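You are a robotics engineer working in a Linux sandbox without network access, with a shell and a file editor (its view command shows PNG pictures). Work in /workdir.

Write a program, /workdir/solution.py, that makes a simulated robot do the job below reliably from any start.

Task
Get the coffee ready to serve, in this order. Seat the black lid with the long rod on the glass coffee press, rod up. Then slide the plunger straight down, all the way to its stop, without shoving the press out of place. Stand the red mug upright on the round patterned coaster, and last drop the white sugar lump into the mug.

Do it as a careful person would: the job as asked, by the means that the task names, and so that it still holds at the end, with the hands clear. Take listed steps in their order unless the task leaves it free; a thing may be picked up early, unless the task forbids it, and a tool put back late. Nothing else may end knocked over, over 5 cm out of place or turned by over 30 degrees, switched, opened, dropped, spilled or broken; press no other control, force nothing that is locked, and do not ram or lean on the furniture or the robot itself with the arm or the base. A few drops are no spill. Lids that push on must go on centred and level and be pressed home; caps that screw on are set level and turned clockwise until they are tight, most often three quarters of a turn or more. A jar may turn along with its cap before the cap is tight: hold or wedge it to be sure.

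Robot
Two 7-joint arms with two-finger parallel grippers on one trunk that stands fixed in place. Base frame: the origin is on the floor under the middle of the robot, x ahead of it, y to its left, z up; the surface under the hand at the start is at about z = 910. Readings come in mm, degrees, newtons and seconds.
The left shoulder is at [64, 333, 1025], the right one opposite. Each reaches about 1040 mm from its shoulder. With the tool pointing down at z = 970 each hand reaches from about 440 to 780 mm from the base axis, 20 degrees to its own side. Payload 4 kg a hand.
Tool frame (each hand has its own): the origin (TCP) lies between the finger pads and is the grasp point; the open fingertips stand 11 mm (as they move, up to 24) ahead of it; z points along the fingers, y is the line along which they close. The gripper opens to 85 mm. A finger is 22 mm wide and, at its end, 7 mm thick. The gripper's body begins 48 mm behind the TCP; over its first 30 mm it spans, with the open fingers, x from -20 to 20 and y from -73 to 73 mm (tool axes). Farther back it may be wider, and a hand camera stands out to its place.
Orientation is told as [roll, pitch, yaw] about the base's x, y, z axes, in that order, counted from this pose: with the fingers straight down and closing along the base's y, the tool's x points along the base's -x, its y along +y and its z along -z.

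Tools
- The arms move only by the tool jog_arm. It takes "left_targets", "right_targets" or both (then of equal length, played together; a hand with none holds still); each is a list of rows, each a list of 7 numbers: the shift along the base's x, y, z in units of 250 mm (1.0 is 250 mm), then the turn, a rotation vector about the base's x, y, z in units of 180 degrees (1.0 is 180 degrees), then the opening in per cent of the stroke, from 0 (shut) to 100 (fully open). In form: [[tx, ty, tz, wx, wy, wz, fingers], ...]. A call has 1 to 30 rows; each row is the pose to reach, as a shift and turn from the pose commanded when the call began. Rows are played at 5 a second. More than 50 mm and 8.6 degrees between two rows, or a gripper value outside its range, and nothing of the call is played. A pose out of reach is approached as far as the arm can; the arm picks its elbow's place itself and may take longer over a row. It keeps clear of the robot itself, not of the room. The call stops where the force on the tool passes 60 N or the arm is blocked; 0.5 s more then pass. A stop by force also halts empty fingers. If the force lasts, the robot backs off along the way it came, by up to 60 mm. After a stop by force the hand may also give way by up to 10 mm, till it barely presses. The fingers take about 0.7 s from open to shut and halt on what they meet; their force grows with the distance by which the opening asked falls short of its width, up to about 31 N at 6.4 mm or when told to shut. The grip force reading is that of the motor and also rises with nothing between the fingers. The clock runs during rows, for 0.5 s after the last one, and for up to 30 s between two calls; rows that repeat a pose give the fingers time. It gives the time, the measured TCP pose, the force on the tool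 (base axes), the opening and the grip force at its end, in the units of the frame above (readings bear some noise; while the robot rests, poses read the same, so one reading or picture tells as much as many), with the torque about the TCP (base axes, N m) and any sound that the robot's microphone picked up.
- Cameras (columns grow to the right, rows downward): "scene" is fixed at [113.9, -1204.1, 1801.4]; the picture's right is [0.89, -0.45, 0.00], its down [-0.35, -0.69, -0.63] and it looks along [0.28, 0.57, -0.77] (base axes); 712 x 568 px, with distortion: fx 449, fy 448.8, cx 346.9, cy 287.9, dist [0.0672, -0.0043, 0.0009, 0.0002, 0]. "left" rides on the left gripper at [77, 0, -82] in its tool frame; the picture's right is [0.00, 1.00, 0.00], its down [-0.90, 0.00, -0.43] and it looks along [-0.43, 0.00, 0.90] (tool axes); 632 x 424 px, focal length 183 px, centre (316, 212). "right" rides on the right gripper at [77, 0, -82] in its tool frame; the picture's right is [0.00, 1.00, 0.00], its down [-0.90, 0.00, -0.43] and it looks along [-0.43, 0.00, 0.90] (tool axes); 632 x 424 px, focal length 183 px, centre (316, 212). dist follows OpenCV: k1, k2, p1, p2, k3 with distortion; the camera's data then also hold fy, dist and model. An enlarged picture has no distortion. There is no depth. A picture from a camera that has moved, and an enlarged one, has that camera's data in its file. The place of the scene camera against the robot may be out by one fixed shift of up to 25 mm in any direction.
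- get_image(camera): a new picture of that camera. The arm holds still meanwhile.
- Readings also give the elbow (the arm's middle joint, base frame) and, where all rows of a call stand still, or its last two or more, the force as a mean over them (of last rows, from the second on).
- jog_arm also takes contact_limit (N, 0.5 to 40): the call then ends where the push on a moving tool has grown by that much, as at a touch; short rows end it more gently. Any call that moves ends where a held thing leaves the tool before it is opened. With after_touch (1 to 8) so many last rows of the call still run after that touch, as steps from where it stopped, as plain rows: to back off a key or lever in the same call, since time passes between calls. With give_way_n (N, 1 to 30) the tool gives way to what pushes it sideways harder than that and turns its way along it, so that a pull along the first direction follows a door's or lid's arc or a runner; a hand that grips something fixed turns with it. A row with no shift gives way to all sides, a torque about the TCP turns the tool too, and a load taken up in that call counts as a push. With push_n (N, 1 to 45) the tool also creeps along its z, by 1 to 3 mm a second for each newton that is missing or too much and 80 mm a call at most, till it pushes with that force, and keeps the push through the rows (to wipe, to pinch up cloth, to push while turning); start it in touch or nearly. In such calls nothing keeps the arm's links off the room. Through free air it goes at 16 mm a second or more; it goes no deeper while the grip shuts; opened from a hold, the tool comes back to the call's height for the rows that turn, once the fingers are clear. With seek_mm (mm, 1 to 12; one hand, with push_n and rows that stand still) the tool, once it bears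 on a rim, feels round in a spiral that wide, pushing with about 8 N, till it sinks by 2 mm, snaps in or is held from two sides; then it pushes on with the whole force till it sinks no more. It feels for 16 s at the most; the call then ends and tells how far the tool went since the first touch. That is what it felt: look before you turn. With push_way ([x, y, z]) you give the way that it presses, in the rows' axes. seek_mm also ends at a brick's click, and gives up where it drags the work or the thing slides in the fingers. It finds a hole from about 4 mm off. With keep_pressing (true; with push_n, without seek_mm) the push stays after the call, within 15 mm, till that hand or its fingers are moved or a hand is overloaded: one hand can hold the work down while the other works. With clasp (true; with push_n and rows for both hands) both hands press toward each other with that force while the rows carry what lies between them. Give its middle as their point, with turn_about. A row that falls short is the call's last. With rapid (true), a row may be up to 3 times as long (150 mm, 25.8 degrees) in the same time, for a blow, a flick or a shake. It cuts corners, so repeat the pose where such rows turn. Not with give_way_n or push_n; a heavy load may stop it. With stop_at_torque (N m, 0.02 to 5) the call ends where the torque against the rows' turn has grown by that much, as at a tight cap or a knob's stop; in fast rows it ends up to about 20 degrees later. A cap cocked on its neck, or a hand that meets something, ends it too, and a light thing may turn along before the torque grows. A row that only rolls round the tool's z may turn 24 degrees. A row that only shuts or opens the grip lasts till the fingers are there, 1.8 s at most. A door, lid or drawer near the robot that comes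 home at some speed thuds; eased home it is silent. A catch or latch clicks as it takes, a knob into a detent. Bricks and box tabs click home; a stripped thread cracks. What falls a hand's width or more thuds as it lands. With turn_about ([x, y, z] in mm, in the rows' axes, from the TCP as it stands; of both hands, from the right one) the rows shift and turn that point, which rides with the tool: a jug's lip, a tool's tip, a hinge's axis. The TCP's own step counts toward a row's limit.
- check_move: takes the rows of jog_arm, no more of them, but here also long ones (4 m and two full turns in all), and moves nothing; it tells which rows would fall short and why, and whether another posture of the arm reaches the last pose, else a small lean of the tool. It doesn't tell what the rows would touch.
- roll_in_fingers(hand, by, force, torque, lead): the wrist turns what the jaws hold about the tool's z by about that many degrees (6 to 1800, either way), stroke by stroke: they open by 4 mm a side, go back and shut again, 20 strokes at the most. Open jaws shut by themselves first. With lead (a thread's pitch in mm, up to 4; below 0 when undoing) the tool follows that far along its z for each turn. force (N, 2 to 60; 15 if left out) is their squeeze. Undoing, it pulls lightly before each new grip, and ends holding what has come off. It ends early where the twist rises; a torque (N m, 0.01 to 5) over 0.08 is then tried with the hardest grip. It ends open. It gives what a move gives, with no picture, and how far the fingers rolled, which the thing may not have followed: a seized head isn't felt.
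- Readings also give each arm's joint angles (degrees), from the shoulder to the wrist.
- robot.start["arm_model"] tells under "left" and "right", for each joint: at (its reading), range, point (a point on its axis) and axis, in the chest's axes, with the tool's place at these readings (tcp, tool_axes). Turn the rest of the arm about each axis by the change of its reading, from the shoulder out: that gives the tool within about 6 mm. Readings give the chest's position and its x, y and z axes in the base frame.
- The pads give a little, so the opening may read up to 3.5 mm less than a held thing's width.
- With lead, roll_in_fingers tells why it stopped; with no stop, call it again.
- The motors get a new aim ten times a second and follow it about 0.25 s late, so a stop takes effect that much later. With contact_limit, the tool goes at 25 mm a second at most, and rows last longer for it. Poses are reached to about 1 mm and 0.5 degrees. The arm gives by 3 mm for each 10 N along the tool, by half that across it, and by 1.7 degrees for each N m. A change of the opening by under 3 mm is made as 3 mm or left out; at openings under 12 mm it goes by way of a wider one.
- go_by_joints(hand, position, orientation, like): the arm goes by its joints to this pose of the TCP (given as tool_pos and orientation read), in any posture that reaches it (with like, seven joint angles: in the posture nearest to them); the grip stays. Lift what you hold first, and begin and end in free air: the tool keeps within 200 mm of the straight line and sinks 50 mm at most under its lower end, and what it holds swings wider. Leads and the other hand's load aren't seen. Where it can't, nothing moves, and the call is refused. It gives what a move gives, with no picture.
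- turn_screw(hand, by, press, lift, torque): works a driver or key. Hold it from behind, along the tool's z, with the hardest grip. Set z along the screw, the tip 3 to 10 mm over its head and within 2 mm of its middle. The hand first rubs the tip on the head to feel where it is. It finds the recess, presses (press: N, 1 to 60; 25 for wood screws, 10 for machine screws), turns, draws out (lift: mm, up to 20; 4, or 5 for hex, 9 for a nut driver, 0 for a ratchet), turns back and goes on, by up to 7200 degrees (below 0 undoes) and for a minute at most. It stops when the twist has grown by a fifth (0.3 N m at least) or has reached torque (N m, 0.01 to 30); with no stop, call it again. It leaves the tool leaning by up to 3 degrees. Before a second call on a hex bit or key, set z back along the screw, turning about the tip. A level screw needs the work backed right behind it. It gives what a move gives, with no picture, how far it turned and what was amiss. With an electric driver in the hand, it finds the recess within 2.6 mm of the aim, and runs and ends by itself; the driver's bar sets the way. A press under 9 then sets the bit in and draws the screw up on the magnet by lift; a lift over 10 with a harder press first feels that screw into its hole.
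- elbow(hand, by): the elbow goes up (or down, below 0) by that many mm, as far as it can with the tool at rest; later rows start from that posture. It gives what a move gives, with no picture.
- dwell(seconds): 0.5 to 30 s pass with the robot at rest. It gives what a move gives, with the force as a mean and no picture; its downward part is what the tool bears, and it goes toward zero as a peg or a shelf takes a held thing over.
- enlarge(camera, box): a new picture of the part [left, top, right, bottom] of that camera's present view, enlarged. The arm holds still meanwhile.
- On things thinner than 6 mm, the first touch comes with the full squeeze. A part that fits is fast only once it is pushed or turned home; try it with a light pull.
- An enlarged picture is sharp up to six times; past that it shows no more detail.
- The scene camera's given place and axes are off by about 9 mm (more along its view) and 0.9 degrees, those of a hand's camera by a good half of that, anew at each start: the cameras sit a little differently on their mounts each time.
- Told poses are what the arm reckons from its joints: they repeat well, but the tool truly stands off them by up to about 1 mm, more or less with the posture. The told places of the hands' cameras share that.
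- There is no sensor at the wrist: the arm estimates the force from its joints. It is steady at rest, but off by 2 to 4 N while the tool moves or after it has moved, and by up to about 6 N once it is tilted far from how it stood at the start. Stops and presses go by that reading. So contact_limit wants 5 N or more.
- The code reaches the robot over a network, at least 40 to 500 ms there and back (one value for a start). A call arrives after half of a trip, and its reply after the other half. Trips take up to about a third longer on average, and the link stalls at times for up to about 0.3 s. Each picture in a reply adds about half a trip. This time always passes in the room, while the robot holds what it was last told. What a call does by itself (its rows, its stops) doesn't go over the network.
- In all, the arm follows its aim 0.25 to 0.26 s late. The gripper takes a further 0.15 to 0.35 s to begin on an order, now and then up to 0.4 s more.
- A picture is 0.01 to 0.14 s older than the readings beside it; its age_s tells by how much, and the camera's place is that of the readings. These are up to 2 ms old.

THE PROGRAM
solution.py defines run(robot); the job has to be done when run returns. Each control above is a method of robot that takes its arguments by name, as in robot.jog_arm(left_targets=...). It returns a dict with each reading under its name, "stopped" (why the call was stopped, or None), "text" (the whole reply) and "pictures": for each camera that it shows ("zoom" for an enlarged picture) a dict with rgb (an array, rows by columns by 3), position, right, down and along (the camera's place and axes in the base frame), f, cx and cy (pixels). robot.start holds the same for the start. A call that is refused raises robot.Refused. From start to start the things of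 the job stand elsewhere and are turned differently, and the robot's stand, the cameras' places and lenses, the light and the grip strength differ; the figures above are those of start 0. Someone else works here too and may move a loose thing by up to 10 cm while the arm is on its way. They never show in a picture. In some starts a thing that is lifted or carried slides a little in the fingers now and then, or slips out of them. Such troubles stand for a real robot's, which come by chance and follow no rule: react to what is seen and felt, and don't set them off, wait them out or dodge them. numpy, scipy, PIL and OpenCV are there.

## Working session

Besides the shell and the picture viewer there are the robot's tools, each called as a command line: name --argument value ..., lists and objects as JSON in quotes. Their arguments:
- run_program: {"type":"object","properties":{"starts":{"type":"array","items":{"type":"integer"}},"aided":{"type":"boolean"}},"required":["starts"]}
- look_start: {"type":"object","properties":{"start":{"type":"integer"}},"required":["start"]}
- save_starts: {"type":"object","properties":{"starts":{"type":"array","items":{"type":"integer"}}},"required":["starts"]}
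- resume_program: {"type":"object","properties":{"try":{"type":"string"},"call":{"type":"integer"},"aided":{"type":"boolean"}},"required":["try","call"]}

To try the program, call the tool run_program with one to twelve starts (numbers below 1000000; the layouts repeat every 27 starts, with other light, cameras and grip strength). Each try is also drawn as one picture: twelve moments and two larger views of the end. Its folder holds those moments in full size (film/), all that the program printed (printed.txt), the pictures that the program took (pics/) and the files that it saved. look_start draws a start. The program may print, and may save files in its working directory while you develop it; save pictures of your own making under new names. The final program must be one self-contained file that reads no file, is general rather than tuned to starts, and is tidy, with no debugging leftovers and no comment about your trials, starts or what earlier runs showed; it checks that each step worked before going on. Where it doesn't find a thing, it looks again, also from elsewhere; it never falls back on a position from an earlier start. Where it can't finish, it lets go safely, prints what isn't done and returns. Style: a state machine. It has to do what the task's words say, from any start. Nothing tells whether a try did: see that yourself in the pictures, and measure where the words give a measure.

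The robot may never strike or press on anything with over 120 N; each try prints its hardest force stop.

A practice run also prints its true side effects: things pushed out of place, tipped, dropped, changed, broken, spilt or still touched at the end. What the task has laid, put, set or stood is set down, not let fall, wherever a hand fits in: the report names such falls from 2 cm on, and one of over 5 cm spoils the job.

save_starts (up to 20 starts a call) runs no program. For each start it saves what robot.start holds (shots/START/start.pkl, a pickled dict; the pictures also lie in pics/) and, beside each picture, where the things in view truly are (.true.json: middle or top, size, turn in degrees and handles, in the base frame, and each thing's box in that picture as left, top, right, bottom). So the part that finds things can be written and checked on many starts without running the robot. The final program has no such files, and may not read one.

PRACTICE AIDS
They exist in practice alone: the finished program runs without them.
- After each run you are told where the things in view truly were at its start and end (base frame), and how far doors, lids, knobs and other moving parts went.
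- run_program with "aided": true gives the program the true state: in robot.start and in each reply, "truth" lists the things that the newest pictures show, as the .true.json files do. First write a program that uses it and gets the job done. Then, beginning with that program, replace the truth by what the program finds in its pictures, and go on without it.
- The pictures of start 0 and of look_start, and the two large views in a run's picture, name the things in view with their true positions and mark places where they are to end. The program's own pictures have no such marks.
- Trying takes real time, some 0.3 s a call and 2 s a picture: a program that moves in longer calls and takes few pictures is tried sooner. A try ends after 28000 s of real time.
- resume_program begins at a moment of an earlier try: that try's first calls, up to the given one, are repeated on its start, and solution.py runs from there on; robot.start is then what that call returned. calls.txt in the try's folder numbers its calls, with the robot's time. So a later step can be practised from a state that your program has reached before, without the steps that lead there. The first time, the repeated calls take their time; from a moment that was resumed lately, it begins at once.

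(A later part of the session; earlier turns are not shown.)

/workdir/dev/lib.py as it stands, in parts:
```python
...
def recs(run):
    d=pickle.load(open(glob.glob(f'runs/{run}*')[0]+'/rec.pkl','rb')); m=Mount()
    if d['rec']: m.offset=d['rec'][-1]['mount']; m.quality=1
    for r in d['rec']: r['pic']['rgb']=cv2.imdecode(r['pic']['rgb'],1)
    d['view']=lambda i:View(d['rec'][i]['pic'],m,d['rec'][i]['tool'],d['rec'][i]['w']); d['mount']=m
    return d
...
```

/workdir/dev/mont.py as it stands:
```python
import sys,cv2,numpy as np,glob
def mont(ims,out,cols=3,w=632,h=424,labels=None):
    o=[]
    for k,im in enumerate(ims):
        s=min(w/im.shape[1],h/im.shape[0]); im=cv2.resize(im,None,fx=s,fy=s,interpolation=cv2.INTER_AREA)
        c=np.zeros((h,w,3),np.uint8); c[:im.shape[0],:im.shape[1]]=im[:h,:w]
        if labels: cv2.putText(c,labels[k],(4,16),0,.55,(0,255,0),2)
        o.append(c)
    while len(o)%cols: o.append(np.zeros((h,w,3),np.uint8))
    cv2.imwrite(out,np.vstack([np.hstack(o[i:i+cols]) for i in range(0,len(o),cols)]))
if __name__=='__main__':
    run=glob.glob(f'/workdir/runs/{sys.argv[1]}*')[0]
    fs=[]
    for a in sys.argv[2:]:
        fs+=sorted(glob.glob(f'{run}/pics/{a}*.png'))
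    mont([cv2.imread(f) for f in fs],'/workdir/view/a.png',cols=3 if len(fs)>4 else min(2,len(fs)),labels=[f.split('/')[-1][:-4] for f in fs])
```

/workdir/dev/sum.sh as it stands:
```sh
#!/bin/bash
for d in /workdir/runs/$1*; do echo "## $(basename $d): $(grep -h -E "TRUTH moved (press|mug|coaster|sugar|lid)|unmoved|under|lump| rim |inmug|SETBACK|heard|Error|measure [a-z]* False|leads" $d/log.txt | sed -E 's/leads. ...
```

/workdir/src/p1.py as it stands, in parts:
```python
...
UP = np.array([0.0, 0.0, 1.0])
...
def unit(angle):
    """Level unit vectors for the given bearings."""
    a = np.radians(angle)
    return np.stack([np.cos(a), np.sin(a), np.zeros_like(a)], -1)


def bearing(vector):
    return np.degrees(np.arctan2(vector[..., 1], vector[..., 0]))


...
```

run_program --starts '[53,55,56,49,57,59,60,64]' --aided true

```text
start 53: the program ran to its end; ended at 246 s after 140 calls; force stops 0; side effects: none; picture: runs/024_start53/film.png
truly, at the start (base frame, mm): cafetiere lid middle [570.0, 433.0, 930.0], turned -1.0 degrees; cafetiere middle [371.0, 477.0, 992.0], turned 150.0 degrees; cafetiere plunger middle [570.0, 433.0, 1002.0], slid to 0.5 (shut 0.0, open 130.0); mug middle [738.0, 502.0, 955.0], turned -67.0 degrees; coaster middle [930.0, 399.0, 913.0], turned 107.0 degrees; sugar lump middle [718.0, 293.0, 916.0], turned 176.0 degrees; pepper mill head middle [342.0, 588.0, 1144.0], turned to 0.0 degrees (shut 0.0, open 360.0); radio volume knob middle [301.0, 686.0, 1206.0], turned to 0.0 degrees (shut 0.0, open 140.0); pepper mill middle [342.0, 588.0, 1012.0], turned 0.0 degrees; radio tuning knob middle [363.0, 686.0, 1206.0], turned to 0.0 degrees (shut 0.0, open 180.0); spice jar middle [293.0, 550.0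, 952.0], turned 0.0 degrees; radio middle [332.0, 730.0, 1235.0], turned 0.0 degrees; spice jar middle [462.0, 580.0, 975.0], turned 0.0 degrees; oil bottle middle [527.0, 550.0, 1005.0], turned 0.0 degrees; recipe tin lid middle [357.0, 735.0, 1098.0], turned 0.0 degrees; vinegar bottle middle [602.0, 550.0, 1042.0], turned 0.0 degrees
truly, at the end (base frame, mm): cafetiere middle [371.0, 477.0, 992.0], turned 150.0 degrees; mug middle [913.0, 388.0, 961.0], turned -146.0 degrees; coaster middle [930.0, 399.0, 913.0], turned 107.0 degrees; sugar lump middle [918.0, 396.0, 930.0], turned -147.0 degrees; vinegar bottle middle [602.0, 550.0, 1042.0], turned 0.0 degrees; cooking spoon middle [867.0, 626.0, 1053.0], turned -178.0 degrees; oil bottle middle [527.0, 550.0, 1005.0], turned 0.0 degrees; cooking spoon middle [864.0, 651.0, 1049.0], turned 177.0 degrees; sauce bottle middle [587.0, 650.0, 1020.0], turned 0.0 degrees; spice jar middle [462.0, 580.0, 975.0], turned 0.0 degrees; utensil crock middle [892.0, 650.0, 995.0], turned 0.0 degrees; cooking spoon middle [919.0, 665.0, 1051.0], turned 0.0 degrees; pan drawer middle [812.0, 444.0, 777.0], slid to 0.0 (shut 0.0, open 400.0); ale flagon middle [669.0, 728.0, 1049.0], turned -12.0 degrees
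truly, parts that move: cafetiere plunger slides from 0 (shut) to 130 (open) mm: 0.5 at the start, 0.5 to 130 on the way, 130 at the end; pepper mill head turns from 0 (shut) to 360 (open) degrees: 0 at the start, 0 to 0 on the way, 0 at the end; radio volume knob turns from 0 (shut) to 140 (open) degrees: 0 at the start, 0 to 0 on the way, 0 at the end; radio tuning knob turns from 0 (shut) to 180 (open) degrees: 0 at the start, 0 to 0 on the way, 0 at the end; pan drawer slides from 0 (shut) to 400 (open) mm: 0 at the start, 0 to 0 on the way, 0 at the end; narrow drawer slides from 0 (shut) to 400 (open) mm: 0 at the start, 0 to 0 on the way, 0 at the end
Could not seat the lid on the press: the lid has shifted in the fingers
While putting the lid back: there is no safe pose to lift the lid
Could not pick up the sugar: the fingers shut to 0 mm, not on the sugar
The coffee is ready.

start 55: the program ran to its end; ended at 661 s after 396 calls; force stops 0; side effects: none; picture: runs/024_start55/film.png
truly, at the start (base frame, mm): cafetiere lid middle [457.0, 365.0, 930.0], turned 50.0 degrees; cafetiere middle [321.0, 527.0, 992.0], turned 150.0 degrees; cafetiere plunger middle [457.0, 365.0, 1002.0], slid to 0.5 (shut 0.0, open 130.0); mug middle [888.0, 451.0, 955.0], turned 146.0 degrees; coaster middle [873.0, 319.0, 913.0], turned 91.0 degrees; sugar lump middle [669.0, 424.0, 916.0], turned 114.0 degrees; pepper mill head middle [292.0, 638.0, 1144.0], turned to 0.0 degrees (shut 0.0, open 360.0); pepper mill middle [292.0, 638.0, 1012.0], turned 0.0 degrees; radio tuning knob middle [313.0, 736.0, 1206.0], turned to 0.0 degrees (shut 0.0, open 180.0); radio volume knob middle [251.0, 736.0, 1206.0], turned to 0.0 degrees (shut 0.0,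 open 140.0); spice jar middle [243.0, 600.0, 952.0], turned 0.0 degrees; spice jar middle [412.0, 630.0, 975.0], turned 0.0 degrees; oil bottle middle [477.0, 600.0, 1005.0], turned 0.0 degrees; radio middle [282.0, 780.0, 1235.0], turned 0.0 degrees; vinegar bottle middle [552.0, 600.0, 1042.0], turned 0.0 degrees; recipe tin lid middle [307.0, 785.0, 1098.0], turned 0.0 degrees
truly, at the end (base frame, mm): cafetiere lid middle [342.0, 515.0, 1083.0], turned 147.0 degrees; cafetiere middle [321.0, 527.0, 992.0], turned 150.0 degrees; cafetiere plunger middle [342.0, 515.0, 1026.0], slid to 130.0 (shut 0.0, open 130.0); mug middle [861.0, 328.0, 961.0], turned 152.0 degrees; coaster middle [880.0, 319.0, 913.0], turned 91.0 degrees; sugar lump middle [891.0, 303.0, 930.0], turned 153.0 degrees; vinegar bottle middle [552.0, 600.0, 1042.0], turned 0.0 degrees; cooking spoon middle [817.0, 676.0, 1053.0], turned -178.0 degrees; oil bottle middle [477.0, 600.0, 1005.0], turned 0.0 degrees; cooking spoon middle [814.0, 701.0, 1049.0], turned 177.0 degrees; sauce bottle middle [537.0, 700.0, 1020.0], turned 0.0 degrees; spice jar middle [412.0, 630.0, 975.0], turned 0.0 degrees
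truly, parts that move: cafetiere plunger slides from 0 (shut) to 130 (open) mm: 0.5 at the start, 0.3 to 130 on the way, 130 at the end; pepper mill head turns from 0 (shut) to 360 (open) degrees: 0 at the start, 0 to 0 on the way, 0 at the end; radio tuning knob turns from 0 (shut) to 180 (open) degrees: 0 at the start, 0 to 0 on the way, 0 at the end; radio volume knob turns from 0 (shut) to 140 (open) degrees: 0 at the start, 0 to 0 on the way, 0 at the end; pan drawer slides from 0 (shut) to 400 (open) mm: 0 at the start, 0 to 0 on the way, 0 at the end; narrow drawer slides from 0 (shut) to 400 (open) mm: 0 at the start, 0 to 0 on the way, 0 at the end
Could not seat the lid on the press: the lid has shifted in the fingers
Could not seat the lid on the press: the lid has shifted in the fingers
Could not seat the lid on the press: the lid has shifted in the fingers
Could not seat the lid on the press: the lid has shifted in the fingers
The mug does not stand on the middle of the coaster.
Could not stand the mug on the coaster: a move was stopped: stopped in row 8 (left hand): the held thing left the tool; the commanded pose is now the measured one
The mug does not stand on the middle of the coaster.
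The mug does not stand on the middle of the coaster.
The coffee is ready.

start 56: the program ran to its end; ended at 215 s after 128 calls; force stops 0; side effects: none; picture: runs/024_start56/film.png
truly, at the start (base frame, mm): cafetiere lid middle [373.0, -305.0, 930.0], turned 170.0 degrees; cafetiere middle [527.0, -271.0, 992.0], turned 60.0 degrees; cafetiere plunger middle [373.0, -305.0, 1002.0], slid to 0.5 (shut 0.0, open 130.0); mug middle [558.0, -694.0, 955.0], turned 168.0 degrees; coaster middle [519.0, -911.0, 913.0], turned 59.0 degrees; sugar lump middle [404.0, -719.0, 916.0], turned 62.0 degrees; vinegar bottle middle [600.0, -502.0, 1042.0], turned -90.0 degrees; pepper mill head middle [638.0, -242.0, 1144.0], turned to 0.0 degrees (shut 0.0, open 360.0); oil bottle middle [600.0, -427.0, 1005.0], turned -90.0 degrees; spice jar middle [600.0, -193.0, 952.0], turned -90.0 degrees; spice jar middle [630.0, -362.0, 975.0], turned -90.0 degrees; pepper mill middle [638.0, -242.0, 1012.0], turned -90.0 degrees; radio volume knob middle [736.0, -201.0, 1206.0], turned to 0.0 degrees (shut 0.0, open 140.0); sauce bottle middle [700.0, -487.0, 1020.0], turned -90.0 degrees; radio tuning knob middle [736.0, -263.0, 1206.0], turned to 0.0 degrees (shut 0.0, open 180.0); radio middle [780.0, -232.0, 1235.0], turned -90.0 degrees
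truly, at the end (base frame, mm): cafetiere lid middle [516.0, -291.0, 1083.0], turned -178.0 degrees; cafetiere middle [527.0, -271.0, 992.0], turned 60.0 degrees; cafetiere plunger middle [516.0, -291.0, 1026.0], slid to 130.0 (shut 0.0, open 130.0); mug middle [503.0, -902.0, 961.0], turned 152.0 degrees; coaster middle [519.0, -911.0, 913.0], turned 59.0 degrees; sugar lump middle [528.0, -923.0, 928.0], turned 11.0 degrees; cooking spoon middle [676.0, -767.0, 1053.0], turned 92.0 degrees; cooking spoon middle [701.0, -764.0, 1049.0], turned 87.0 degrees; vinegar bottle middle [600.0, -502.0, 1042.0], turned -90.0 degrees; cooking spoon middle [715.0, -819.0, 1051.0], turned -90.0 degrees; utensil crock middle [700.0, -792.0, 995.0], turned -90.0 degrees; pan drawer middle [494.0, -712.0, 777.0], slid to 0.0 (shut 0.0, open 400.0); oil bottle middle [600.0, -427.0, 1005.0], turned -90.0 degrees; sauce bottle middle [700.0, -487.0, 1020.0], turned -90.0 degrees
truly, parts that move: cafetiere plunger slides from 0 (shut) to 130 (open) mm: 0.5 at the start, 0.5 to 130 on the way, 130 at the end; pepper mill head turns from 0 (shut) to 360 (open) degrees: 0 at the start, 0 to 0 on the way, 0 at the end; radio volume knob turns from 0 (shut) to 140 (open) degrees: 0 at the start, 0 to 0 on the way, 0 at the end; radio tuning knob turns from 0 (shut) to 180 (open) degrees: 0 at the start, 0 to 0 on the way, 0 at the end; pan drawer slides from 0 (shut) to 400 (open) mm: 0 at the start, 0 to 0 on the way, 0 at the end; narrow drawer slides from 0 (shut) to 400 (open) mm: 0 at the start, 0 to 0 on the way, 0 at the end
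The coffee is ready.

start 49: the program ran to its end; ended at 297 s after 147 calls; force stops 0; side effects: none; picture: runs/024_start49/film.png
truly, at the start (base frame, mm): cafetiere lid middle [418.0, -583.0, 930.0], turned 167.0 degrees; cafetiere middle [527.0, -271.0, 992.0], turned 60.0 degrees; cafetiere plunger middle [418.0, -583.0, 1002.0], slid to 0.5 (shut 0.0, open 130.0); mug middle [458.0, -725.0, 955.0], turned -157.0 degrees; coaster middle [362.0, -973.0, 913.0], turned 63.0 degrees; sugar lump middle [299.0, -487.0, 916.0], turned -138.0 degrees; pepper mill head middle [638.0, -242.0, 1144.0], turned to 0.0 degrees (shut 0.0, open 360.0); spice jar middle [600.0, -193.0, 952.0], turned -90.0 degrees; pepper mill middle [638.0, -242.0, 1012.0], turned -90.0 degrees; radio volume knob middle [736.0, -201.0, 1206.0], turned to 0.0 degrees (shut 0.0, open 140.0); vinegar bottle middle [600.0, -502.0, 1042.0], turned -90.0 degrees; oil bottle middle [600.0, -427.0, 1005.0], turned -90.0 degrees; radio tuning knob middle [736.0, -263.0, 1206.0], turned to 0.0 degrees (shut 0.0, open 180.0); spice jar middle [630.0, -362.0, 975.0], turned -90.0 degrees
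truly, at the end (base frame, mm): cafetiere lid middle [515.0, -291.0, 1083.0], turned -133.0 degrees; cafetiere middle [527.0, -271.0, 992.0], turned 60.0 degrees; cafetiere plunger middle [515.0, -291.0, 1026.0], slid to 130.0 (shut 0.0, open 130.0); mug middle [346.0, -963.0, 961.0], turned 149.0 degrees; coaster middle [362.0, -973.0, 913.0], turned 63.0 degrees; sugar lump middle [374.0, -989.0, 928.0], turned 178.0 degrees; cooking spoon middle [676.0, -767.0, 1053.0], turned 92.0 degrees; cooking spoon middle [701.0, -764.0, 1049.0], turned 87.0 degrees
truly, parts that move: cafetiere plunger slides from 0 (shut) to 130 (open) mm: 0.5 at the start, 0.4 to 130 on the way, 130 at the end; pepper mill head turns from 0 (shut) to 360 (open) degrees: 0 at the start, 0 to 0 on the way, 0 at the end; radio volume knob turns from 0 (shut) to 140 (open) degrees: 0 at the start, 0 to 0 on the way, 0 at the end; radio tuning knob turns from 0 (shut) to 180 (open) degrees: 0 at the start, 0 to 0 on the way, 0 at the end; pan drawer slides from 0 (shut) to 400 (open) mm: 0 at the start, 0 to 0 on the way, 0 at the end; narrow drawer slides from 0 (shut) to 400 (open) mm: 0 at the start, 0 to 0 on the way, 0 at the end; baking drawer slides from 0 (shut) to 400 (open) mm: 0 at the start, 0 to 0 on the way, 0 at the end
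The coffee is ready.

start 57: the program ran to its end; ended at 337 s after 165 calls; force stops 0; side effects: none; picture: runs/024_start57/film.png
truly, at the start (base frame, mm): cafetiere lid middle [617.0, 368.0, 930.0], turned 168.0 degrees; cafetiere middle [371.0, 477.0, 992.0], turned 150.0 degrees; cafetiere plunger middle [617.0, 368.0, 1002.0], slid to 0.5 (shut 0.0, open 130.0); mug middle [763.0, 273.0, 955.0], turned -94.0 degrees; coaster middle [957.0, 343.0, 913.0], turned 130.0 degrees; sugar lump middle [685.0, 451.0, 916.0], turned 179.0 degrees; pepper mill head middle [342.0, 588.0, 1144.0], turned to 0.0 degrees (shut 0.0, open 360.0); pepper mill middle [342.0, 588.0, 1012.0], turned 0.0 degrees; radio tuning knob middle [363.0, 686.0, 1206.0], turned to 0.0 degrees (shut 0.0, open 180.0); radio volume knob middle [301.0, 686.0, 1206.0], turned to 0.0 degrees (shut 0.0, open 140.0); spice jar middle [293.0, 550.0, 952.0], turned 0.0 degrees; spice jar middle [462.0, 580.0, 975.0], turned 0.0 degrees; radio middle [332.0, 730.0, 1235.0], turned 0.0 degrees; oil bottle middle [527.0, 550.0, 1005.0], turned 0.0 degrees; recipe tin lid middle [357.0, 735.0, 1098.0], turned 0.0 degrees; vinegar bottle middle [602.0, 550.0, 1042.0], turned 0.0 degrees
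truly, at the end (base frame, mm): cafetiere lid middle [393.0, 466.0, 1083.0], turned -98.0 degrees; cafetiere middle [371.0, 477.0, 992.0], turned 150.0 degrees; cafetiere plunger middle [393.0, 466.0, 1026.0], slid to 130.0 (shut 0.0, open 130.0); mug middle [939.0, 334.0, 961.0], turned -150.0 degrees; coaster middle [957.0, 343.0, 913.0], turned 130.0 degrees; sugar lump middle [970.0, 363.0, 930.0], turned 28.0 degrees; vinegar bottle middle [602.0, 550.0, 1042.0], turned 0.0 degrees; cooking spoon middle [867.0, 626.0, 1053.0], turned -178.0 degrees; cooking spoon middle [865.0, 651.0, 1049.0], turned 177.0 degrees; oil bottle middle [527.0, 550.0, 1005.0], turned 0.0 degrees; sauce bottle middle [587.0, 650.0, 1020.0], turned 0.0 degrees; cooking spoon middle [919.0, 665.0, 1051.0], turned 0.0 degrees; utensil crock middle [892.0, 650.0, 995.0], turned 0.0 degrees; spice jar middle [462.0, 580.0, 975.0], turned 0.0 degrees; pan drawer middle [812.0, 444.0, 777.0], slid to 0.0 (shut 0.0, open 400.0); ale flagon middle [669.0, 728.0, 1049.0], turned -12.0 degrees
truly, parts that move: cafetiere plunger slides from 0 (shut) to 130 (open) mm: 0.5 at the start, 0.4 to 130 on the way, 130 at the end; pepper mill head turns from 0 (shut) to 360 (open) degrees: 0 at the start, 0 to 0 on the way, 0 at the end; radio tuning knob turns from 0 (shut) to 180 (open) degrees: 0 at the start, 0 to 0 on the way, 0 at the end; radio volume knob turns from 0 (shut) to 140 (open) degrees: 0 at the start, 0 to 0 on the way, 0 at the end; pan drawer slides from 0 (shut) to 400 (open) mm: 0 at the start, 0 to 0 on the way, 0 at the end; narrow drawer slides from 0 (shut) to 400 (open) mm: 0 at the start, 0 to 0 on the way, 0 at the end
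Could not pick up the sugar: the fingers shut to 0 mm, not on the sugar
The coffee is ready.

start 59: the program ran to its end; ended at 302 s after 184 calls; force stops 0; side effects: none; picture: runs/024_start59/film.png
truly, at the start (base frame, mm): cafetiere lid middle [486.0, -498.0, 930.0], turned 13.0 degrees; cafetiere middle [527.0, -271.0, 992.0], turned 60.0 degrees; cafetiere plunger middle [486.0, -498.0, 1002.0], slid to 0.5 (shut 0.0, open 130.0); mug middle [469.0, -793.0, 955.0], turned -20.0 degrees; coaster middle [494.0, -950.0, 913.0], turned 96.0 degrees; sugar lump middle [314.0, -706.0, 916.0], turned -61.0 degrees; pepper mill head middle [638.0, -242.0, 1144.0], turned to 0.0 degrees (shut 0.0, open 360.0); spice jar middle [600.0, -193.0, 952.0], turned -90.0 degrees; pepper mill middle [638.0, -242.0, 1012.0], turned -90.0 degrees; radio volume knob middle [736.0, -201.0, 1206.0], turned to 0.0 degrees (shut 0.0, open 140.0); radio tuning knob middle [736.0, -263.0, 1206.0], turned to 0.0 degrees (shut 0.0, open 180.0)
truly, at the end (base frame, mm): cafetiere lid middle [516.0, -292.0, 1083.0], turned 48.0 degrees; cafetiere middle [527.0, -271.0, 992.0], turned 60.0 degrees; cafetiere plunger middle [516.0, -292.0, 1026.0], slid to 130.0 (shut 0.0, open 130.0); mug middle [511.0, -960.0, 961.0], turned -28.0 degrees; coaster middle [494.0, -950.0, 913.0], turned 96.0 degrees; sugar lump middle [504.0, -973.0, 930.0], turned 135.0 degrees; cooking spoon middle [676.0, -767.0, 1053.0], turned 92.0 degrees; cooking spoon middle [701.0, -764.0, 1049.0], turned 87.0 degrees; cooking spoon middle [715.0, -819.0, 1051.0], turned -90.0 degrees; vinegar bottle middle [600.0, -502.0, 1042.0], turned -90.0 degrees; utensil crock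 middle [700.0, -792.0, 995.0], turned -90.0 degrees; pan drawer middle [494.0, -712.0, 777.0], slid to 0.0 (shut 0.0, open 400.0)
truly, parts that move: cafetiere plunger slides from 0 (shut) to 130 (open) mm: 0.5 at the start, 0.5 to 130 on the way, 130 at the end; pepper mill head turns from 0 (shut) to 360 (open) degrees: 0 at the start, 0 to 0 on the way, 0 at the end; radio volume knob turns from 0 (shut) to 140 (open) degrees: 0 at the start, 0 to 0 on the way, 0 at the end; radio tuning knob turns from 0 (shut) to 180 (open) degrees: 0 at the start, 0 to 0 on the way, 0 at the end; pan drawer slides from 0 (shut) to 400 (open) mm: 0 at the start, 0 to 0 on the way, 0 at the end; narrow drawer slides from 0 (shut) to 400 (open) mm: 0 at the start, 0 to 0 on the way, 0 at the end; baking drawer slides from 0 (shut) to 400 (open) mm: 0 at the start, 0 to 0 on the way, 0 at the end; sugar drawer slides from 0 (shut) to 98 (open) mm: 0 at the start, 0 to 0 on the way, 0 at the end
Could not seat the lid on the press: the lid has shifted in the fingers
Could not pick up the sugar: the fingers shut to 0 mm, not on the sugar
The coffee is ready.

start 60: the program ran to its end; ended at 328 s after 189 calls; force stops 0; side effects: none; picture: runs/024_start60/film.png
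truly, at the start (base frame, mm): cafetiere lid middle [471.0, 367.0, 930.0], turned 57.0 degrees; cafetiere middle [321.0, 527.0, 992.0], turned 150.0 degrees; cafetiere plunger middle [471.0, 367.0, 1002.0], slid to 0.5 (shut 0.0, open 130.0); mug middle [689.0, 383.0, 955.0], turned 145.0 degrees; coaster middle [885.0, 464.0, 913.0], turned 101.0 degrees; sugar lump middle [651.0, 526.0, 916.0], turned -132.0 degrees; pepper mill head middle [292.0, 638.0, 1144.0], turned to 0.0 degrees (shut 0.0, open 360.0); pepper mill middle [292.0, 638.0, 1012.0], turned 0.0 degrees; spice jar middle [243.0, 600.0, 952.0], turned 0.0 degrees; oil bottle middle [477.0, 600.0, 1005.0], turned 0.0 degrees; spice jar middle [412.0, 630.0, 975.0], turned 0.0 degrees; radio tuning knob middle [313.0, 736.0, 1206.0], turned to 0.0 degrees (shut 0.0, open 180.0); vinegar bottle middle [552.0, 600.0, 1042.0], turned 0.0 degrees; radio volume knob middle [251.0, 736.0, 1206.0], turned to 0.0 degrees (shut 0.0, open 140.0); radio middle [282.0, 780.0, 1235.0], turned 0.0 degrees
truly, at the end (base frame, mm): cafetiere lid middle [342.0, 516.0, 1083.0], turned 129.0 degrees; cafetiere middle [321.0, 527.0, 992.0], turned 150.0 degrees; cafetiere plunger middle [342.0, 516.0, 1026.0], slid to 130.0 (shut 0.0, open 130.0); mug middle [869.0, 472.0, 961.0], turned 154.0 degrees; coaster middle [885.0, 464.0, 913.0], turned 101.0 degrees; sugar lump middle [899.0, 462.0, 928.0], turned 177.0 degrees; vinegar bottle middle [552.0, 600.0, 1042.0], turned 0.0 degrees; cooking spoon middle [817.0, 677.0, 1053.0], turned -178.0 degrees; cooking spoon middle [814.0, 702.0, 1049.0], turned 177.0 degrees; oil bottle middle [477.0, 600.0, 1005.0], turned 0.0 degrees; sauce bottle middle [537.0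, 700.0, 1020.0], turned 0.0 degrees; utensil crock middle [842.0, 700.0, 995.0], turned 0.0 degrees; cooking spoon middle [869.0, 716.0, 1051.0], turned 0.0 degrees; spice jar middle [412.0, 630.0, 975.0], turned 0.0 degrees; pan drawer middle [762.0, 494.0, 777.0], slid to 0.0 (shut 0.0, open 400.0); ale flagon middle [619.0, 779.0, 1049.0], turned -12.0 degrees
truly, parts that move: cafetiere plunger slides from 0 (shut) to 130 (open) mm: 0.5 at the start, 0.5 to 130 on the way, 130 at the end; pepper mill head turns from 0 (shut) to 360 (open) degrees: 0 at the start, 0 to 0 on the way, 0 at the end; radio tuning knob turns from 0 (shut) to 180 (open) degrees: 0 at the start, 0 to 0 on the way, 0 at the end; radio volume knob turns from 0 (shut) to 140 (open) degrees: 0 at the start, 0 to 0 on the way, 0 at the end; pan drawer slides from 0 (shut) to 400 (open) mm: 0 at the start, 0 to 0 on the way, 0 at the end; narrow drawer slides from 0 (shut) to 400 (open) mm: 0 at the start, 0 to 0 on the way, 0 at the end
Could not seat the lid on the press: the lid has shifted in the fingers
The coffee is ready.

start 64: the program ran to its end; ended at 254 s after 138 calls; force stops 0; side effects: none; picture: runs/024_start64/film.png
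truly, at the start (base frame, mm): cafetiere lid middle [332.0, -368.0, 930.0], turned 100.0 degrees; cafetiere middle [527.0, -271.0, 992.0], turned 60.0 degrees; cafetiere plunger middle [332.0, -368.0, 1002.0], slid to 0.5 (shut 0.0, open 130.0); mug middle [347.0, -562.0, 955.0], turned -3.0 degrees; coaster middle [523.0, -932.0, 913.0], turned 44.0 degrees; sugar lump middle [357.0, -711.0, 916.0], turned -82.0 degrees; vinegar bottle middle [600.0, -502.0, 1042.0], turned -90.0 degrees; pepper mill head middle [638.0, -242.0, 1144.0], turned to 0.0 degrees (shut 0.0, open 360.0); oil bottle middle [600.0, -427.0, 1005.0], turned -90.0 degrees; spice jar middle [600.0, -193.0, 952.0], turned -90.0 degrees; spice jar middle [630.0, -362.0, 975.0], turned -90.0 degrees; pepper mill middle [638.0, -242.0, 1012.0], turned -90.0 degrees; radio volume knob middle [736.0, -201.0, 1206.0], turned to 0.0 degrees (shut 0.0, open 140.0); radio tuning knob middle [736.0, -263.0, 1206.0], turned to 0.0 degrees (shut 0.0, open 180.0); sauce bottle middle [700.0, -487.0, 1020.0], turned -90.0 degrees; radio middle [780.0, -232.0, 1235.0], turned -90.0 degrees
truly, at the end (base frame, mm): cafetiere lid middle [515.0, -293.0, 1083.0], turned 177.0 degrees; cafetiere middle [527.0, -271.0, 992.0], turned 60.0 degrees; cafetiere plunger middle [515.0, -293.0, 1026.0], slid to 130.0 (shut 0.0, open 130.0); mug middle [542.0, -938.0, 961.0], turned -16.0 degrees; coaster middle [523.0, -932.0, 913.0], turned 44.0 degrees; sugar lump middle [534.0, -945.0, 928.0], turned -38.0 degrees; cooking spoon middle [676.0, -767.0, 1053.0], turned 92.0 degrees; cooking spoon middle [701.0, -765.0, 1049.0], turned 87.0 degrees; cooking spoon middle [715.0, -819.0, 1051.0], turned -90.0 degrees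; vinegar bottle middle [600.0, -502.0, 1042.0], turned -90.0 degrees; utensil crock middle [700.0, -792.0, 995.0], turned -90.0 degrees; pan drawer middle [494.0, -712.0, 777.0], slid to 0.0 (shut 0.0, open 400.0); oil bottle middle [600.0, -427.0, 1005.0], turned -90.0 degrees
truly, parts that move: cafetiere plunger slides from 0 (shut) to 130 (open) mm: 0.5 at the start, 0.5 to 130 on the way, 130 at the end; pepper mill head turns from 0 (shut) to 360 (open) degrees: 0 at the start, 0 to 0 on the way, 0 at the end; radio volume knob turns from 0 (shut) to 140 (open) degrees: 0 at the start, 0 to 0 on the way, 0 at the end; radio tuning knob turns from 0 (shut) to 180 (open) degrees: 0 at the start, 0 to 0 on the way, 0 at the end; pan drawer slides from 0 (shut) to 400 (open) mm: 0 at the start, 0 to 0 on the way, 0 at the end; narrow drawer slides from 0 (shut) to 400 (open) mm: 0 at the start, 0 to 0 on the way, 0 at the end; baking drawer slides from 0 (shut) to 400 (open) mm: 0 at the start, 0 to 0 on the way, 0 at the end
The coffee is ready.
```

```bash
cd /workdir && dev/sum.sh 024 60 | cut -c1-1500; for s in 53 55 59 60; do echo "## $s"; grep -B3 "SETBACK the lid has shifted" runs/024_start$s/log.txt | grep -E "pic|brim" | grep -v f183| cut -c1-120; done
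```

```text
## 024_start49: survey|unmoved 59 1.16 1.31|under 0.89 0.6|lump 0.42 111|lump 0.27 55|rim 0.9 0.5|rim 0.89 0.3|under 0.89 0.8|lump 0.26 56|inmug True off 2|
## 024_start53: survey|SETBACK the lid has shifted in the fingers|SETBACK there is no safe pose to lift the lid|under 0.81 0.8|lump 0.34 173|lump 0.34 88|MOVED sugar [718. 293. 916.] -> [809. 312. 916.]|MOVED sugar [809. 312. 916.] -> [812. 313. 916.]|SETBACK the fingers shut to 0 mm, not on the sugar|lump 0.01 17|lump 0.28 148|lump 0.33 80|rim 1.0 0.3|rim 0.87 0.3|under 0.81 0.8|lump 0.49 50|inmug True off 4|
## 024_start55: survey|SETBACK the lid has shifted in the fingers|MOVED lid [434. 363. 935.] -> [431. 363. 931.]|SETBACK the lid has shifted in the fingers|MOVED lid [388. 359. 935.] -> [386. 358. 931.]|unmoved 149 1.4 1.39|MOVED coaster [873. 319. 913.] -> [876. 318. 913.]|SETBACK a move was stopped: stopped in row 8 (left hand): the held|MOVED coaster [875. 319. 913.] -> [879. 319. 913.]|under 0.77 0.9|lump 0.38 198|lump 0.18 80|rim 1.01 0.5|rim 0.97 0.1|under 0.74 1.1|lump 0.49 37|inmug True off 3|
## 024_start56: survey|unmoved 59 1.25 1.25|under 0.72 0.4|lump 0.56 187|lump 0.16 51|rim 1.0 0.1|rim 1.0 0.0|under 0.72 0.9|lump 0.36 98|inmug True off 6|
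## 024_start57: survey|unmoved 149 1.18 1.24|under 0.77 2.5|lump 0.42 198|lump 0.24 62|MOVED sugar [685. 451. 916.] -> [710. 530. 916.]|SETBACK the fingers shut to 0 mm, not on the sugar|lump 0.02 4|lump 0.29 148|lump 0.45 179|rim 0.92 0.4|rim 0.94 0.5|under 0.79 2.3|lump 0.13 45|inmug True off 1|
## 024_start59: survey|SETBACK the lid has shifted in the fingers|unmoved 59 1.16 1.31|under 0.98 0.2|lump 0.42 199|lump 0.23 93|MOVED sugar [ 314. -706. 916.] -> [ 310. -776. 916.]|SETBACK the fingers shut to 0 mm, not on the sugar|lump 0.02 11|lump 0.23 134|lump 0.19 77|rim 1.0 0.1|rim 1.0 0.5|under 1.0 0.7|lump 0.22 29|inmug True off 6|
## 024_start60: survey|SETBACK the lid has shifted in the fingers|unmoved 149 0.91 1.08|under 0.87 0.5|lump 0.45 173|lump 0.33 139|rim 0.99 0.6|rim 0.92 0.5|under 0.85 0.3|lump 0.27 57|inmug True off 4|
## 024_start64: survey|unmoved 59 1.17 1.37|under 1.0 0.3|lump 0.43 177|lump 0.31 104|rim 1.0 0.5|rim 1.02 0.5|under 1.0 0.2|lump 0.37 76|inmug True off 1|
## 53
82 pic 17 [ 391.4  463.7 1243.2   97.7   35.1] f578 q0.98
82 brim [ 392.2  456.7 1134.3] err [ 0.2 -1.3  0.3] lid-press [ -0.2  -6.8 145. ]
## 55
94 pic 17 [ 341.1  516.1 1243.3  105.7   35.2] f595 q0.97
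94 brim [ 343.7  504.1 1134.4] err [-0.3  0.1  0.4] lid-press [  1.8 -10.8 145. ]
177 pic 29 [ 341.   515.9 1243.2   93.2   35. ] f591 q0.97
177 brim [ 341.8  513.9 1108.8] err [-0.2 -0.1  0.8] lid-press [ -0.2  -0.8 119. ]
258 pic 41 [ 341.2  515.9 1243.2   93.    34.8] f589 q0.97
258 brim [ 342.   507.9 1135.9] err [-0.   0.9  0.9] lid-press [ -0.2  -7.8 146. ]
338 pic 53 [ 341.4  515.7 1242.8   93.6   35. ] f592 q0.97
338 brim [ 342.3  502.3 1134.7] err [-0.7  0.3  0.7] lid-press [  0.8 -12.8 145. ]
## 59
82 pic 17 [ 515.7 -292.  1243.4   21.    35. ] f574 q0.92
82 brim [ 500.5 -298.  1136.4] err [ 0.5 -0.   1.4] lid-press [-14.8  -5.8 146. ]
## 60
97 pic 17 [ 340.7  516.2 1254.   105.4   45.1] f608 q0.93
97 brim None err None lid-press [ -0.2   0.2 132. ]
```

```bash
cd /workdir && sed -n '/== place_mug/,$p' runs/024_start55/log.txt | grep -v "route\|go_" | cut -c1-140 | sed -E 's/ q \[[^]]*\]//' | sed -n 1,135p
```

```text
480 == place_mug
484     jog [ 772.3  423.2 1025.8] F [-0.  1. -4.] w 80.4  
484 pic 80 [ 772.3  423.2 1025.8   -0.5   39.9] f183 q0.97
484 measure coaster True [871.2 320.2 910. ] err [-1.8  1.2]
487     jog [ 871.2  319.9 1025.9] F [ 0. -0. -4.] w 80.4  
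488 pic 81 [ 871.2  320.1 1026.4  -16.9   39.6] f183 q0.97
490     jog [ 870.6  320.7 1005. ] F [-1. -1. -4.] w 80.4  
492     jog [871.  320.4 989.4] F [-1.  0. -1.] w 79.2 7 
495     jog [871.  320.4 989.4] F [-0.  0. -2.] w 85.2  
497     jog [ 871.   320.5 1043.8] F [-2.  2. -2.] w 85.2  
497 == check_mug
498     jog [ 855.   320.  1088.4] F [ 0. -0. -3.] w 85.2  
498 pic 82 [ 855.   320.  1088.4   -1.    35.2] f183 q0.97
498 measure mug True [872.5 320.4 910. ] err [-0.8  0.7]
498 == pick_mug
500     jog [ 856.   320.7 1088.3] F [-1. -1. -1.] w 85.2  
500 pic 83 [ 856.   320.7 1088.3   -1.    35.2] f183 q0.97
500 measure mug True [872.2 320.6 910. ] err [-1.1  0.9]
502     jog [ 871.6  320.4 1058.4] F [ 0.  0. -0.] w 85.2  
502 pic 84 [ 871.6  320.4 1058.4   -9.    35.9] f183 q0.97
502 measure mug True [872.1 320.3 910. ] err [-1.1  0.6]
504     jog [ 871.9  320.5 1034.2] F [ 1. -1. -0.] w 85.2  
507     jog [872.3 320.1 989. ] F [ 0. -0. -0.] w 85.2 8 
507 pic 85 [872.3 320.1 989.   -9.   35.9] f183 q0.97
510     jog [872.3 320.2 989.4] F [ 1.  0. -0.] w 81.2  
512     jog [ 872.4  320.  1028.5] F [-0.  0. -4.] w 80.8  
512 == place_mug
512 TRUTH moved coaster [873. 319. 913.] -> [876. 318. 913.]
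515     jog [ 756.5  322.1 1026.4] F [-2. -1. -1.] w 0.0  stopped in row 8 (left hand): the held thing left the too
515 SETBACK a move was stopped: stopped in row 8 (left hand): the held thing left the tool; the commanded pose is now the measured one
515 == recover
517     jog [ 756.5  322.1 1026.4] F [-1. -2. -1.] w 85.2  
520     jog [ 756.2  322.1 1126.1] F [-1.  0.  0.] w 85.2  
520 == pick_mug
522     jog [ 720.7  322.1 1093.6] F [-0. -1. -0.] w 85.2  
522 pic 86 [ 720.7  322.1 1093.6   -0.9   25.3] f183 q0.97
522 measure mug True [809.2 323.5 910. ] err [-7.1  2.5]
524     jog [ 809.3  323.8 1059.3] F [-1.  0. -1.] w 85.2  
524 pic 87 [ 809.3  323.8 1059.3   -5.    35.7] f183 q0.97
524 measure mug True [810.1 323.3 910. ] err [-6.2  2.4]
526     jog [ 810.   323.  1030.6] F [ 0.  0. -0.] w 85.2  
530     jog [810.3 323.7 985.5] F [-0.  0. -1.] w 85.2 8 
530 pic 88 [810.3 323.7 985.5  -5.   35.7] f183 q0.97
532     jog [810.3 323.4 986. ] F [-1.  0. -0.] w 80.8  
534     jog [ 810.6  324.2 1025.4] F [ 1.  0. -2.] w 80.8  
534 == place_mug
536     jog [ 737.   322.7 1025.9] F [-0. -0. -4.] w 80.8  
536 pic 89 [ 737.   322.7 1025.9   -0.9   35.5] f183 q0.97
536 measure coaster True [873.4 319.4 910. ] err [-2.6  0.4]
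540     jog [ 873.6  318.6 1025.5] F [-1. -0. -5.] w 80.0  
540 pic 90 [ 873.6  318.6 1025.5   -0.9   35.9] f183 q0.97
542     jog [ 860.7  318.6 1004.6] F [-0. -0. -3.] w 80.0  
544     jog [861.8 318.8 992.8] F [ 0. -0. -1.] w 80.0 7 stopped in row 6 (left hand): the force on the tool change
544 TRUTH moved coaster [875. 319. 913.] -> [879. 319. 913.]
546     jog [861.8 318.8 992.8] F [-3. -2.  0.] w 85.2  
548     jog [ 862.   318.7 1047.8] F [ 0.  1. -1.] w 85.2  
548 == check_mug
549     jog [ 876.6  319.6 1088.5] F [-2. -1.  0.] w 85.2  
549 pic 91 [ 876.6  319.6 1088.5   -0.9   45.1] f183 q0.97
549 measure mug True [881.2 320.6 910. ] err [-1.   0.8]
549 == pick_mug
551     jog [ 884.3  321.1 1088. ] F [-2.  1.  0.] w 85.2  
551 pic 92 [ 884.3  321.1 1088.    -0.9   45.1] f183 q0.97
551 measure mug True [881.4 320.6 910. ] err [-0.9  0.8]
553     jog [ 881.4  320.4 1058.8] F [-1. -0. -1.] w 85.2  
553 pic 93 [ 881.4  320.4 1058.8   -0.8   40.1] f183 q0.97
553 measure mug True [881.2 320.7 910. ] err [-1.   0.8]
555     jog [ 881.4  320.5 1033.9] F [-1. -2.  0.] w 85.2  
558     jog [881.5 320.6 989.2] F [-1. -0.  1.] w 85.2 8 
558 pic 94 [881.5 320.6 989.2  -0.8  40.1] f183 q0.97
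560     jog [881.6 320.6 989.6] F [-1.  0.  1.] w 79.6  
562     jog [ 881.6  320.7 1028.7] F [-1. -0. -5.] w 79.6  
562 == place_mug
566     jog [ 729.   322.3 1026. ] F [-1. -1. -2.] w 79.6  
566 pic 95 [ 729.   322.3 1026.    -0.8   39.9] f183 q0.97
566 measure coaster True [877.  320.2 910. ] err [-2.   1.2]
569     jog [ 877.   320.1 1025.3] F [ 0.  1. -3.] w 79.6  
569 pic 96 [ 877.   320.1 1025.3   -0.8   39.9] f183 q0.97
571     jog [ 877.8  320.6 1004.5] F [-3. -1. -4.] w 79.6  
573     jog [877.9 320.1 989.6] F [-2.  1. -0.] w 79.6 7 
575     jog [877.8 320.1 987.7] F [-2. -1.  1.] w 85.2  
577     jog [ 877.7  319.8 1043. ] F [-1. -1.  0.] w 85.2  
577 == check_mug
578     jog [ 880.2  320.5 1087.4] F [-1.  0. -0.] w 85.2  
578 pic 97 [ 880.2  320.5 1087.4   -0.8   44.7] f183 q0.97
578 measure mug True [877.7 320.3 910. ] err [-0.6  1.5]
578 == pick_mug
578 pic 98 [ 880.2  320.5 1087.4   -0.8   44.7] f183 q0.97
578 measure mug True [877.7 320.5 910. ] err [-0.5  1.6]
581     jog [ 877.6  320.3 1059.1] F [-1.  0. -1.] w 85.2  
581 pic 99 [ 877.6  320.3 1059.1   -1.2   36.2] f183 q0.97
581 measure mug True [877.3 320.1 910. ] err [-0.9  1.3]
583     jog [ 877.2  320.2 1034. ] F [-2.  2. -0.] w 85.2  
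586     jog [877.2 319.8 989.3] F [-1. -0.  0.] w 85.2 8 
586 pic 100 [877.2 319.8 989.3  -1.3  36.2] f183 q0.97
588     jog [877.2 319.8 989.7] F [-2. -1.  0.] w 79.6  
590     jog [ 877.   319.9 1028.7] F [-0. -1. -2.] w 79.6  
590 == place_mug
594     jog [ 741.8  322.8 1025.7] F [ 1.  1. -3.] w 79.6  
594 pic 101 [ 741.8  322.8 1025.7   -1.2   35.9] f183 q0.97
594 measure coaster True [877.2 319.7 910. ] err [-1.8  0.7]
597     jog [ 877.2  319.2 1025.3] F [-1. -1. -2.] w 79.6  
597 pic 102 [ 877.2  319.2 1025.3   -1.2   36.3] f183 q0.97
599     jog [ 877.6  320.1 1004. ] F [-0. -0. -3.] w 79.6  
600     jog [877.4 319.9 989.5] F [1. 1. 2.] w 79.6 7 
602     jog [877.  319.9 987.7] F [-0. -1.  0.] w 85.2  
604     jog [ 876.8  319.8 1042.7] F [ 0.  1. -1.] w 85.2  
604 == check_mug
606     jog [ 880.2  319.3 1087.7] F [-1.  0. -0.] w 85.2  
606 pic 103 [ 880.2  319.3 1087.7   -0.7   44.8] f183 q0.97
606 measure mug True [877.7 320.1 910. ] err [-0.5  1.2]
609     jog [ 711.5  322.6 1028.8] F [ 0.  1. -0.] w 85.2  
609 pic 104 [ 711.5  322.6 1028.8   -1.2   35.2] f183 q0.97
609 pic 105 [ 711.5  322.6 1028.8   -1.2   35.2] f849 q0.97
609 under 0.77 0.9
609 == pick_sugar
612     jog [ 629.6  420.4 1033.5] F [-0.  1. -1.] w 85.2  
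612 pic 106 [ 629.6  420.4 1033.5    8.9   25. ] f183 q0.97
612 pic 107 [ 629.6  420.4 1033.5    8.9   25. ] f1059 q0.97
612 lump 0.38 198
612 measure sugar True [667.8 424.7 910. ] err [-1.2  0.7]
615     jog [ 629.9  420.1 1033.4] F [-0.  1. -1.] w 42.4  
617     jog [ 663.5  422.8 1007.4] F [-1. -1. -2.] w 42.4  
618 pic 108 [ 663.2  422.8 1008.6   24.1   14.8] f183 q0.97
618 pic 109 [ 663.2  422.8 1008.6   24.1   14.8] f931 q0.97
618 lump 0.18 80
618 measure sugar True [668.8 424.7 910. ] err [-0.2  0.7]
621     jog [663.9 422.5 982.4] F [-1.  1. -0.] w 42.4  
624     jog [664.3 422.8 937.7] F [0. 1. 0.] w 42.4 8 
626     jog [664.2 423.1 937.7] F [-0. -1.  1.] w 16.0  
628     jog [664.4 422.2 977.5] F [-1. -1. -1.] w 16.0  
628 == drop_sugar
631     jog [759.4 346.2 978.2] F [-0.  1. -1.] w 16.0  
633     jog [ 758.5  346.5 1054. ] F [-1. -1. -2.] w 16.0  
636     jog [ 855.   320.1 1053.3] F [ 0.  1. -1.] w 16.0  
```

```bash
cd /workdir && python - <<'E'
exec(open('dev/lib.py').read())
ims=[];lab=[]
for run,idx in (('024_start53',(17,)),('024_start55',(17,29,41,53,65)),('024_start59',(17,)),('024_start60',(17,)),('024_start64',(17,)),('023_start55',(17,)),('023_start49',(17,))):
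    d=recs(run)
    for i in idx:
        r=d['rec'][i]; T=r['T']; p,ax=r['tool']; h=bearing(np.cross(UP,ax[:,1])); u=unit(h); w=unit(h+90)
        axis=T['rod']-T['lid']; axis/=np.linalg.norm(axis); knob=T['lid']+axis*(179-20)
        g=d['rec'][i-2]; g0=g['T']['lid']-g['tool'][0]
        print(run,i,'tilt fwd %.1f side %.1f'%(np.degrees(axis@u),np.degrees(axis@w)),'knob in tool',(knob-p)@ax,'lid-tcp',np.array([(T['lid']-p)@u,(T['lid']-p)@w,(T['lid']-p)[2]]),'at grip',np.array([g0@unit(bearing(np.cross(UP,g['tool'][1][:,1]))),g0[2]]),'w',r['w'])
        ims.append(d['rec'][i-1]['pic']['rgb'][180:380,166:466,::-1]); lab.append(f'{run} {i}')
mont(ims,'view/a.png',4,450,300,lab)
E
```

```text
024_start53 17 tilt fwd 1.6 side -0.2 knob in tool [ 29.22   0.42 -43.93] lid-tcp [  -5.73    0.17 -106.2 ] at grip [   0.79 -103.4 ] w 4.7
024_start55 17 tilt fwd 4.0 side -0.3 knob in tool [ 29.14   0.   -43.45] lid-tcp [ -12.43    0.48 -106.3 ] at grip [   0.19 -103.2 ] w 4.4
024_start55 29 tilt fwd 4.8 side -0.3 knob in tool [ 24.39   1.76 -14.94] lid-tcp [  -1.95   -0.89 -132.2 ] at grip [   1.28 -102.8 ] w 4.8
024_start55 41 tilt fwd 3.3 side -0.2 knob in tool [ 30.66   0.96 -43.89] lid-tcp [  -8.93   -0.34 -105.2 ] at grip [   1.06 -102.  ] w 4.8
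024_start55 53 tilt fwd 4.9 side 0.5 knob in tool [ 29.96  -0.65 -43.26] lid-tcp [ -13.77   -0.74 -105.8 ] at grip [   0.77 -102.1 ] w 4.4
024_start55 65 tilt fwd 0.0 side 0.0 knob in tool [ 33.23   1.34 -46.68] lid-tcp [   0.24   -1.02 -101.7 ] at grip [   1.41 -101.9 ] w 4.8
024_start59 17 tilt fwd 5.0 side -0.2 knob in tool [ 28.01   0.75 -45.07] lid-tcp [ -16.81    0.02 -105.4 ] at grip [  -1.34 -103.5 ] w 4.4
024_start60 17 tilt fwd 2.5 side 0.1 knob in tool [ 24.36   0.56 -16.42] lid-tcp [  -1.5    -0.93 -130.  ] at grip [  -0.64 -113.7 ] w 4.8
024_start64 17 tilt fwd -0.4 side -0.7 knob in tool [ 31.14   1.27 -46.67] lid-tcp [  -0.29    0.5  -102.9 ] at grip [  -0.94 -103.4 ] w 4.9
023_start55 17 tilt fwd 7.8 side 1.1 knob in tool [ 26.13  -0.88 -23.92] lid-tcp [ -13.58   -2.1  -123.  ] at grip [   0.55 -103.4 ] w 4.8
023_start49 17 tilt fwd 1.8 side 0.2 knob in tool [ 27.63  -0.96 -46.1 ] lid-tcp [  -8.62    0.38 -105.3 ] at grip [  -0.57 -102.9 ] w 4.4
```

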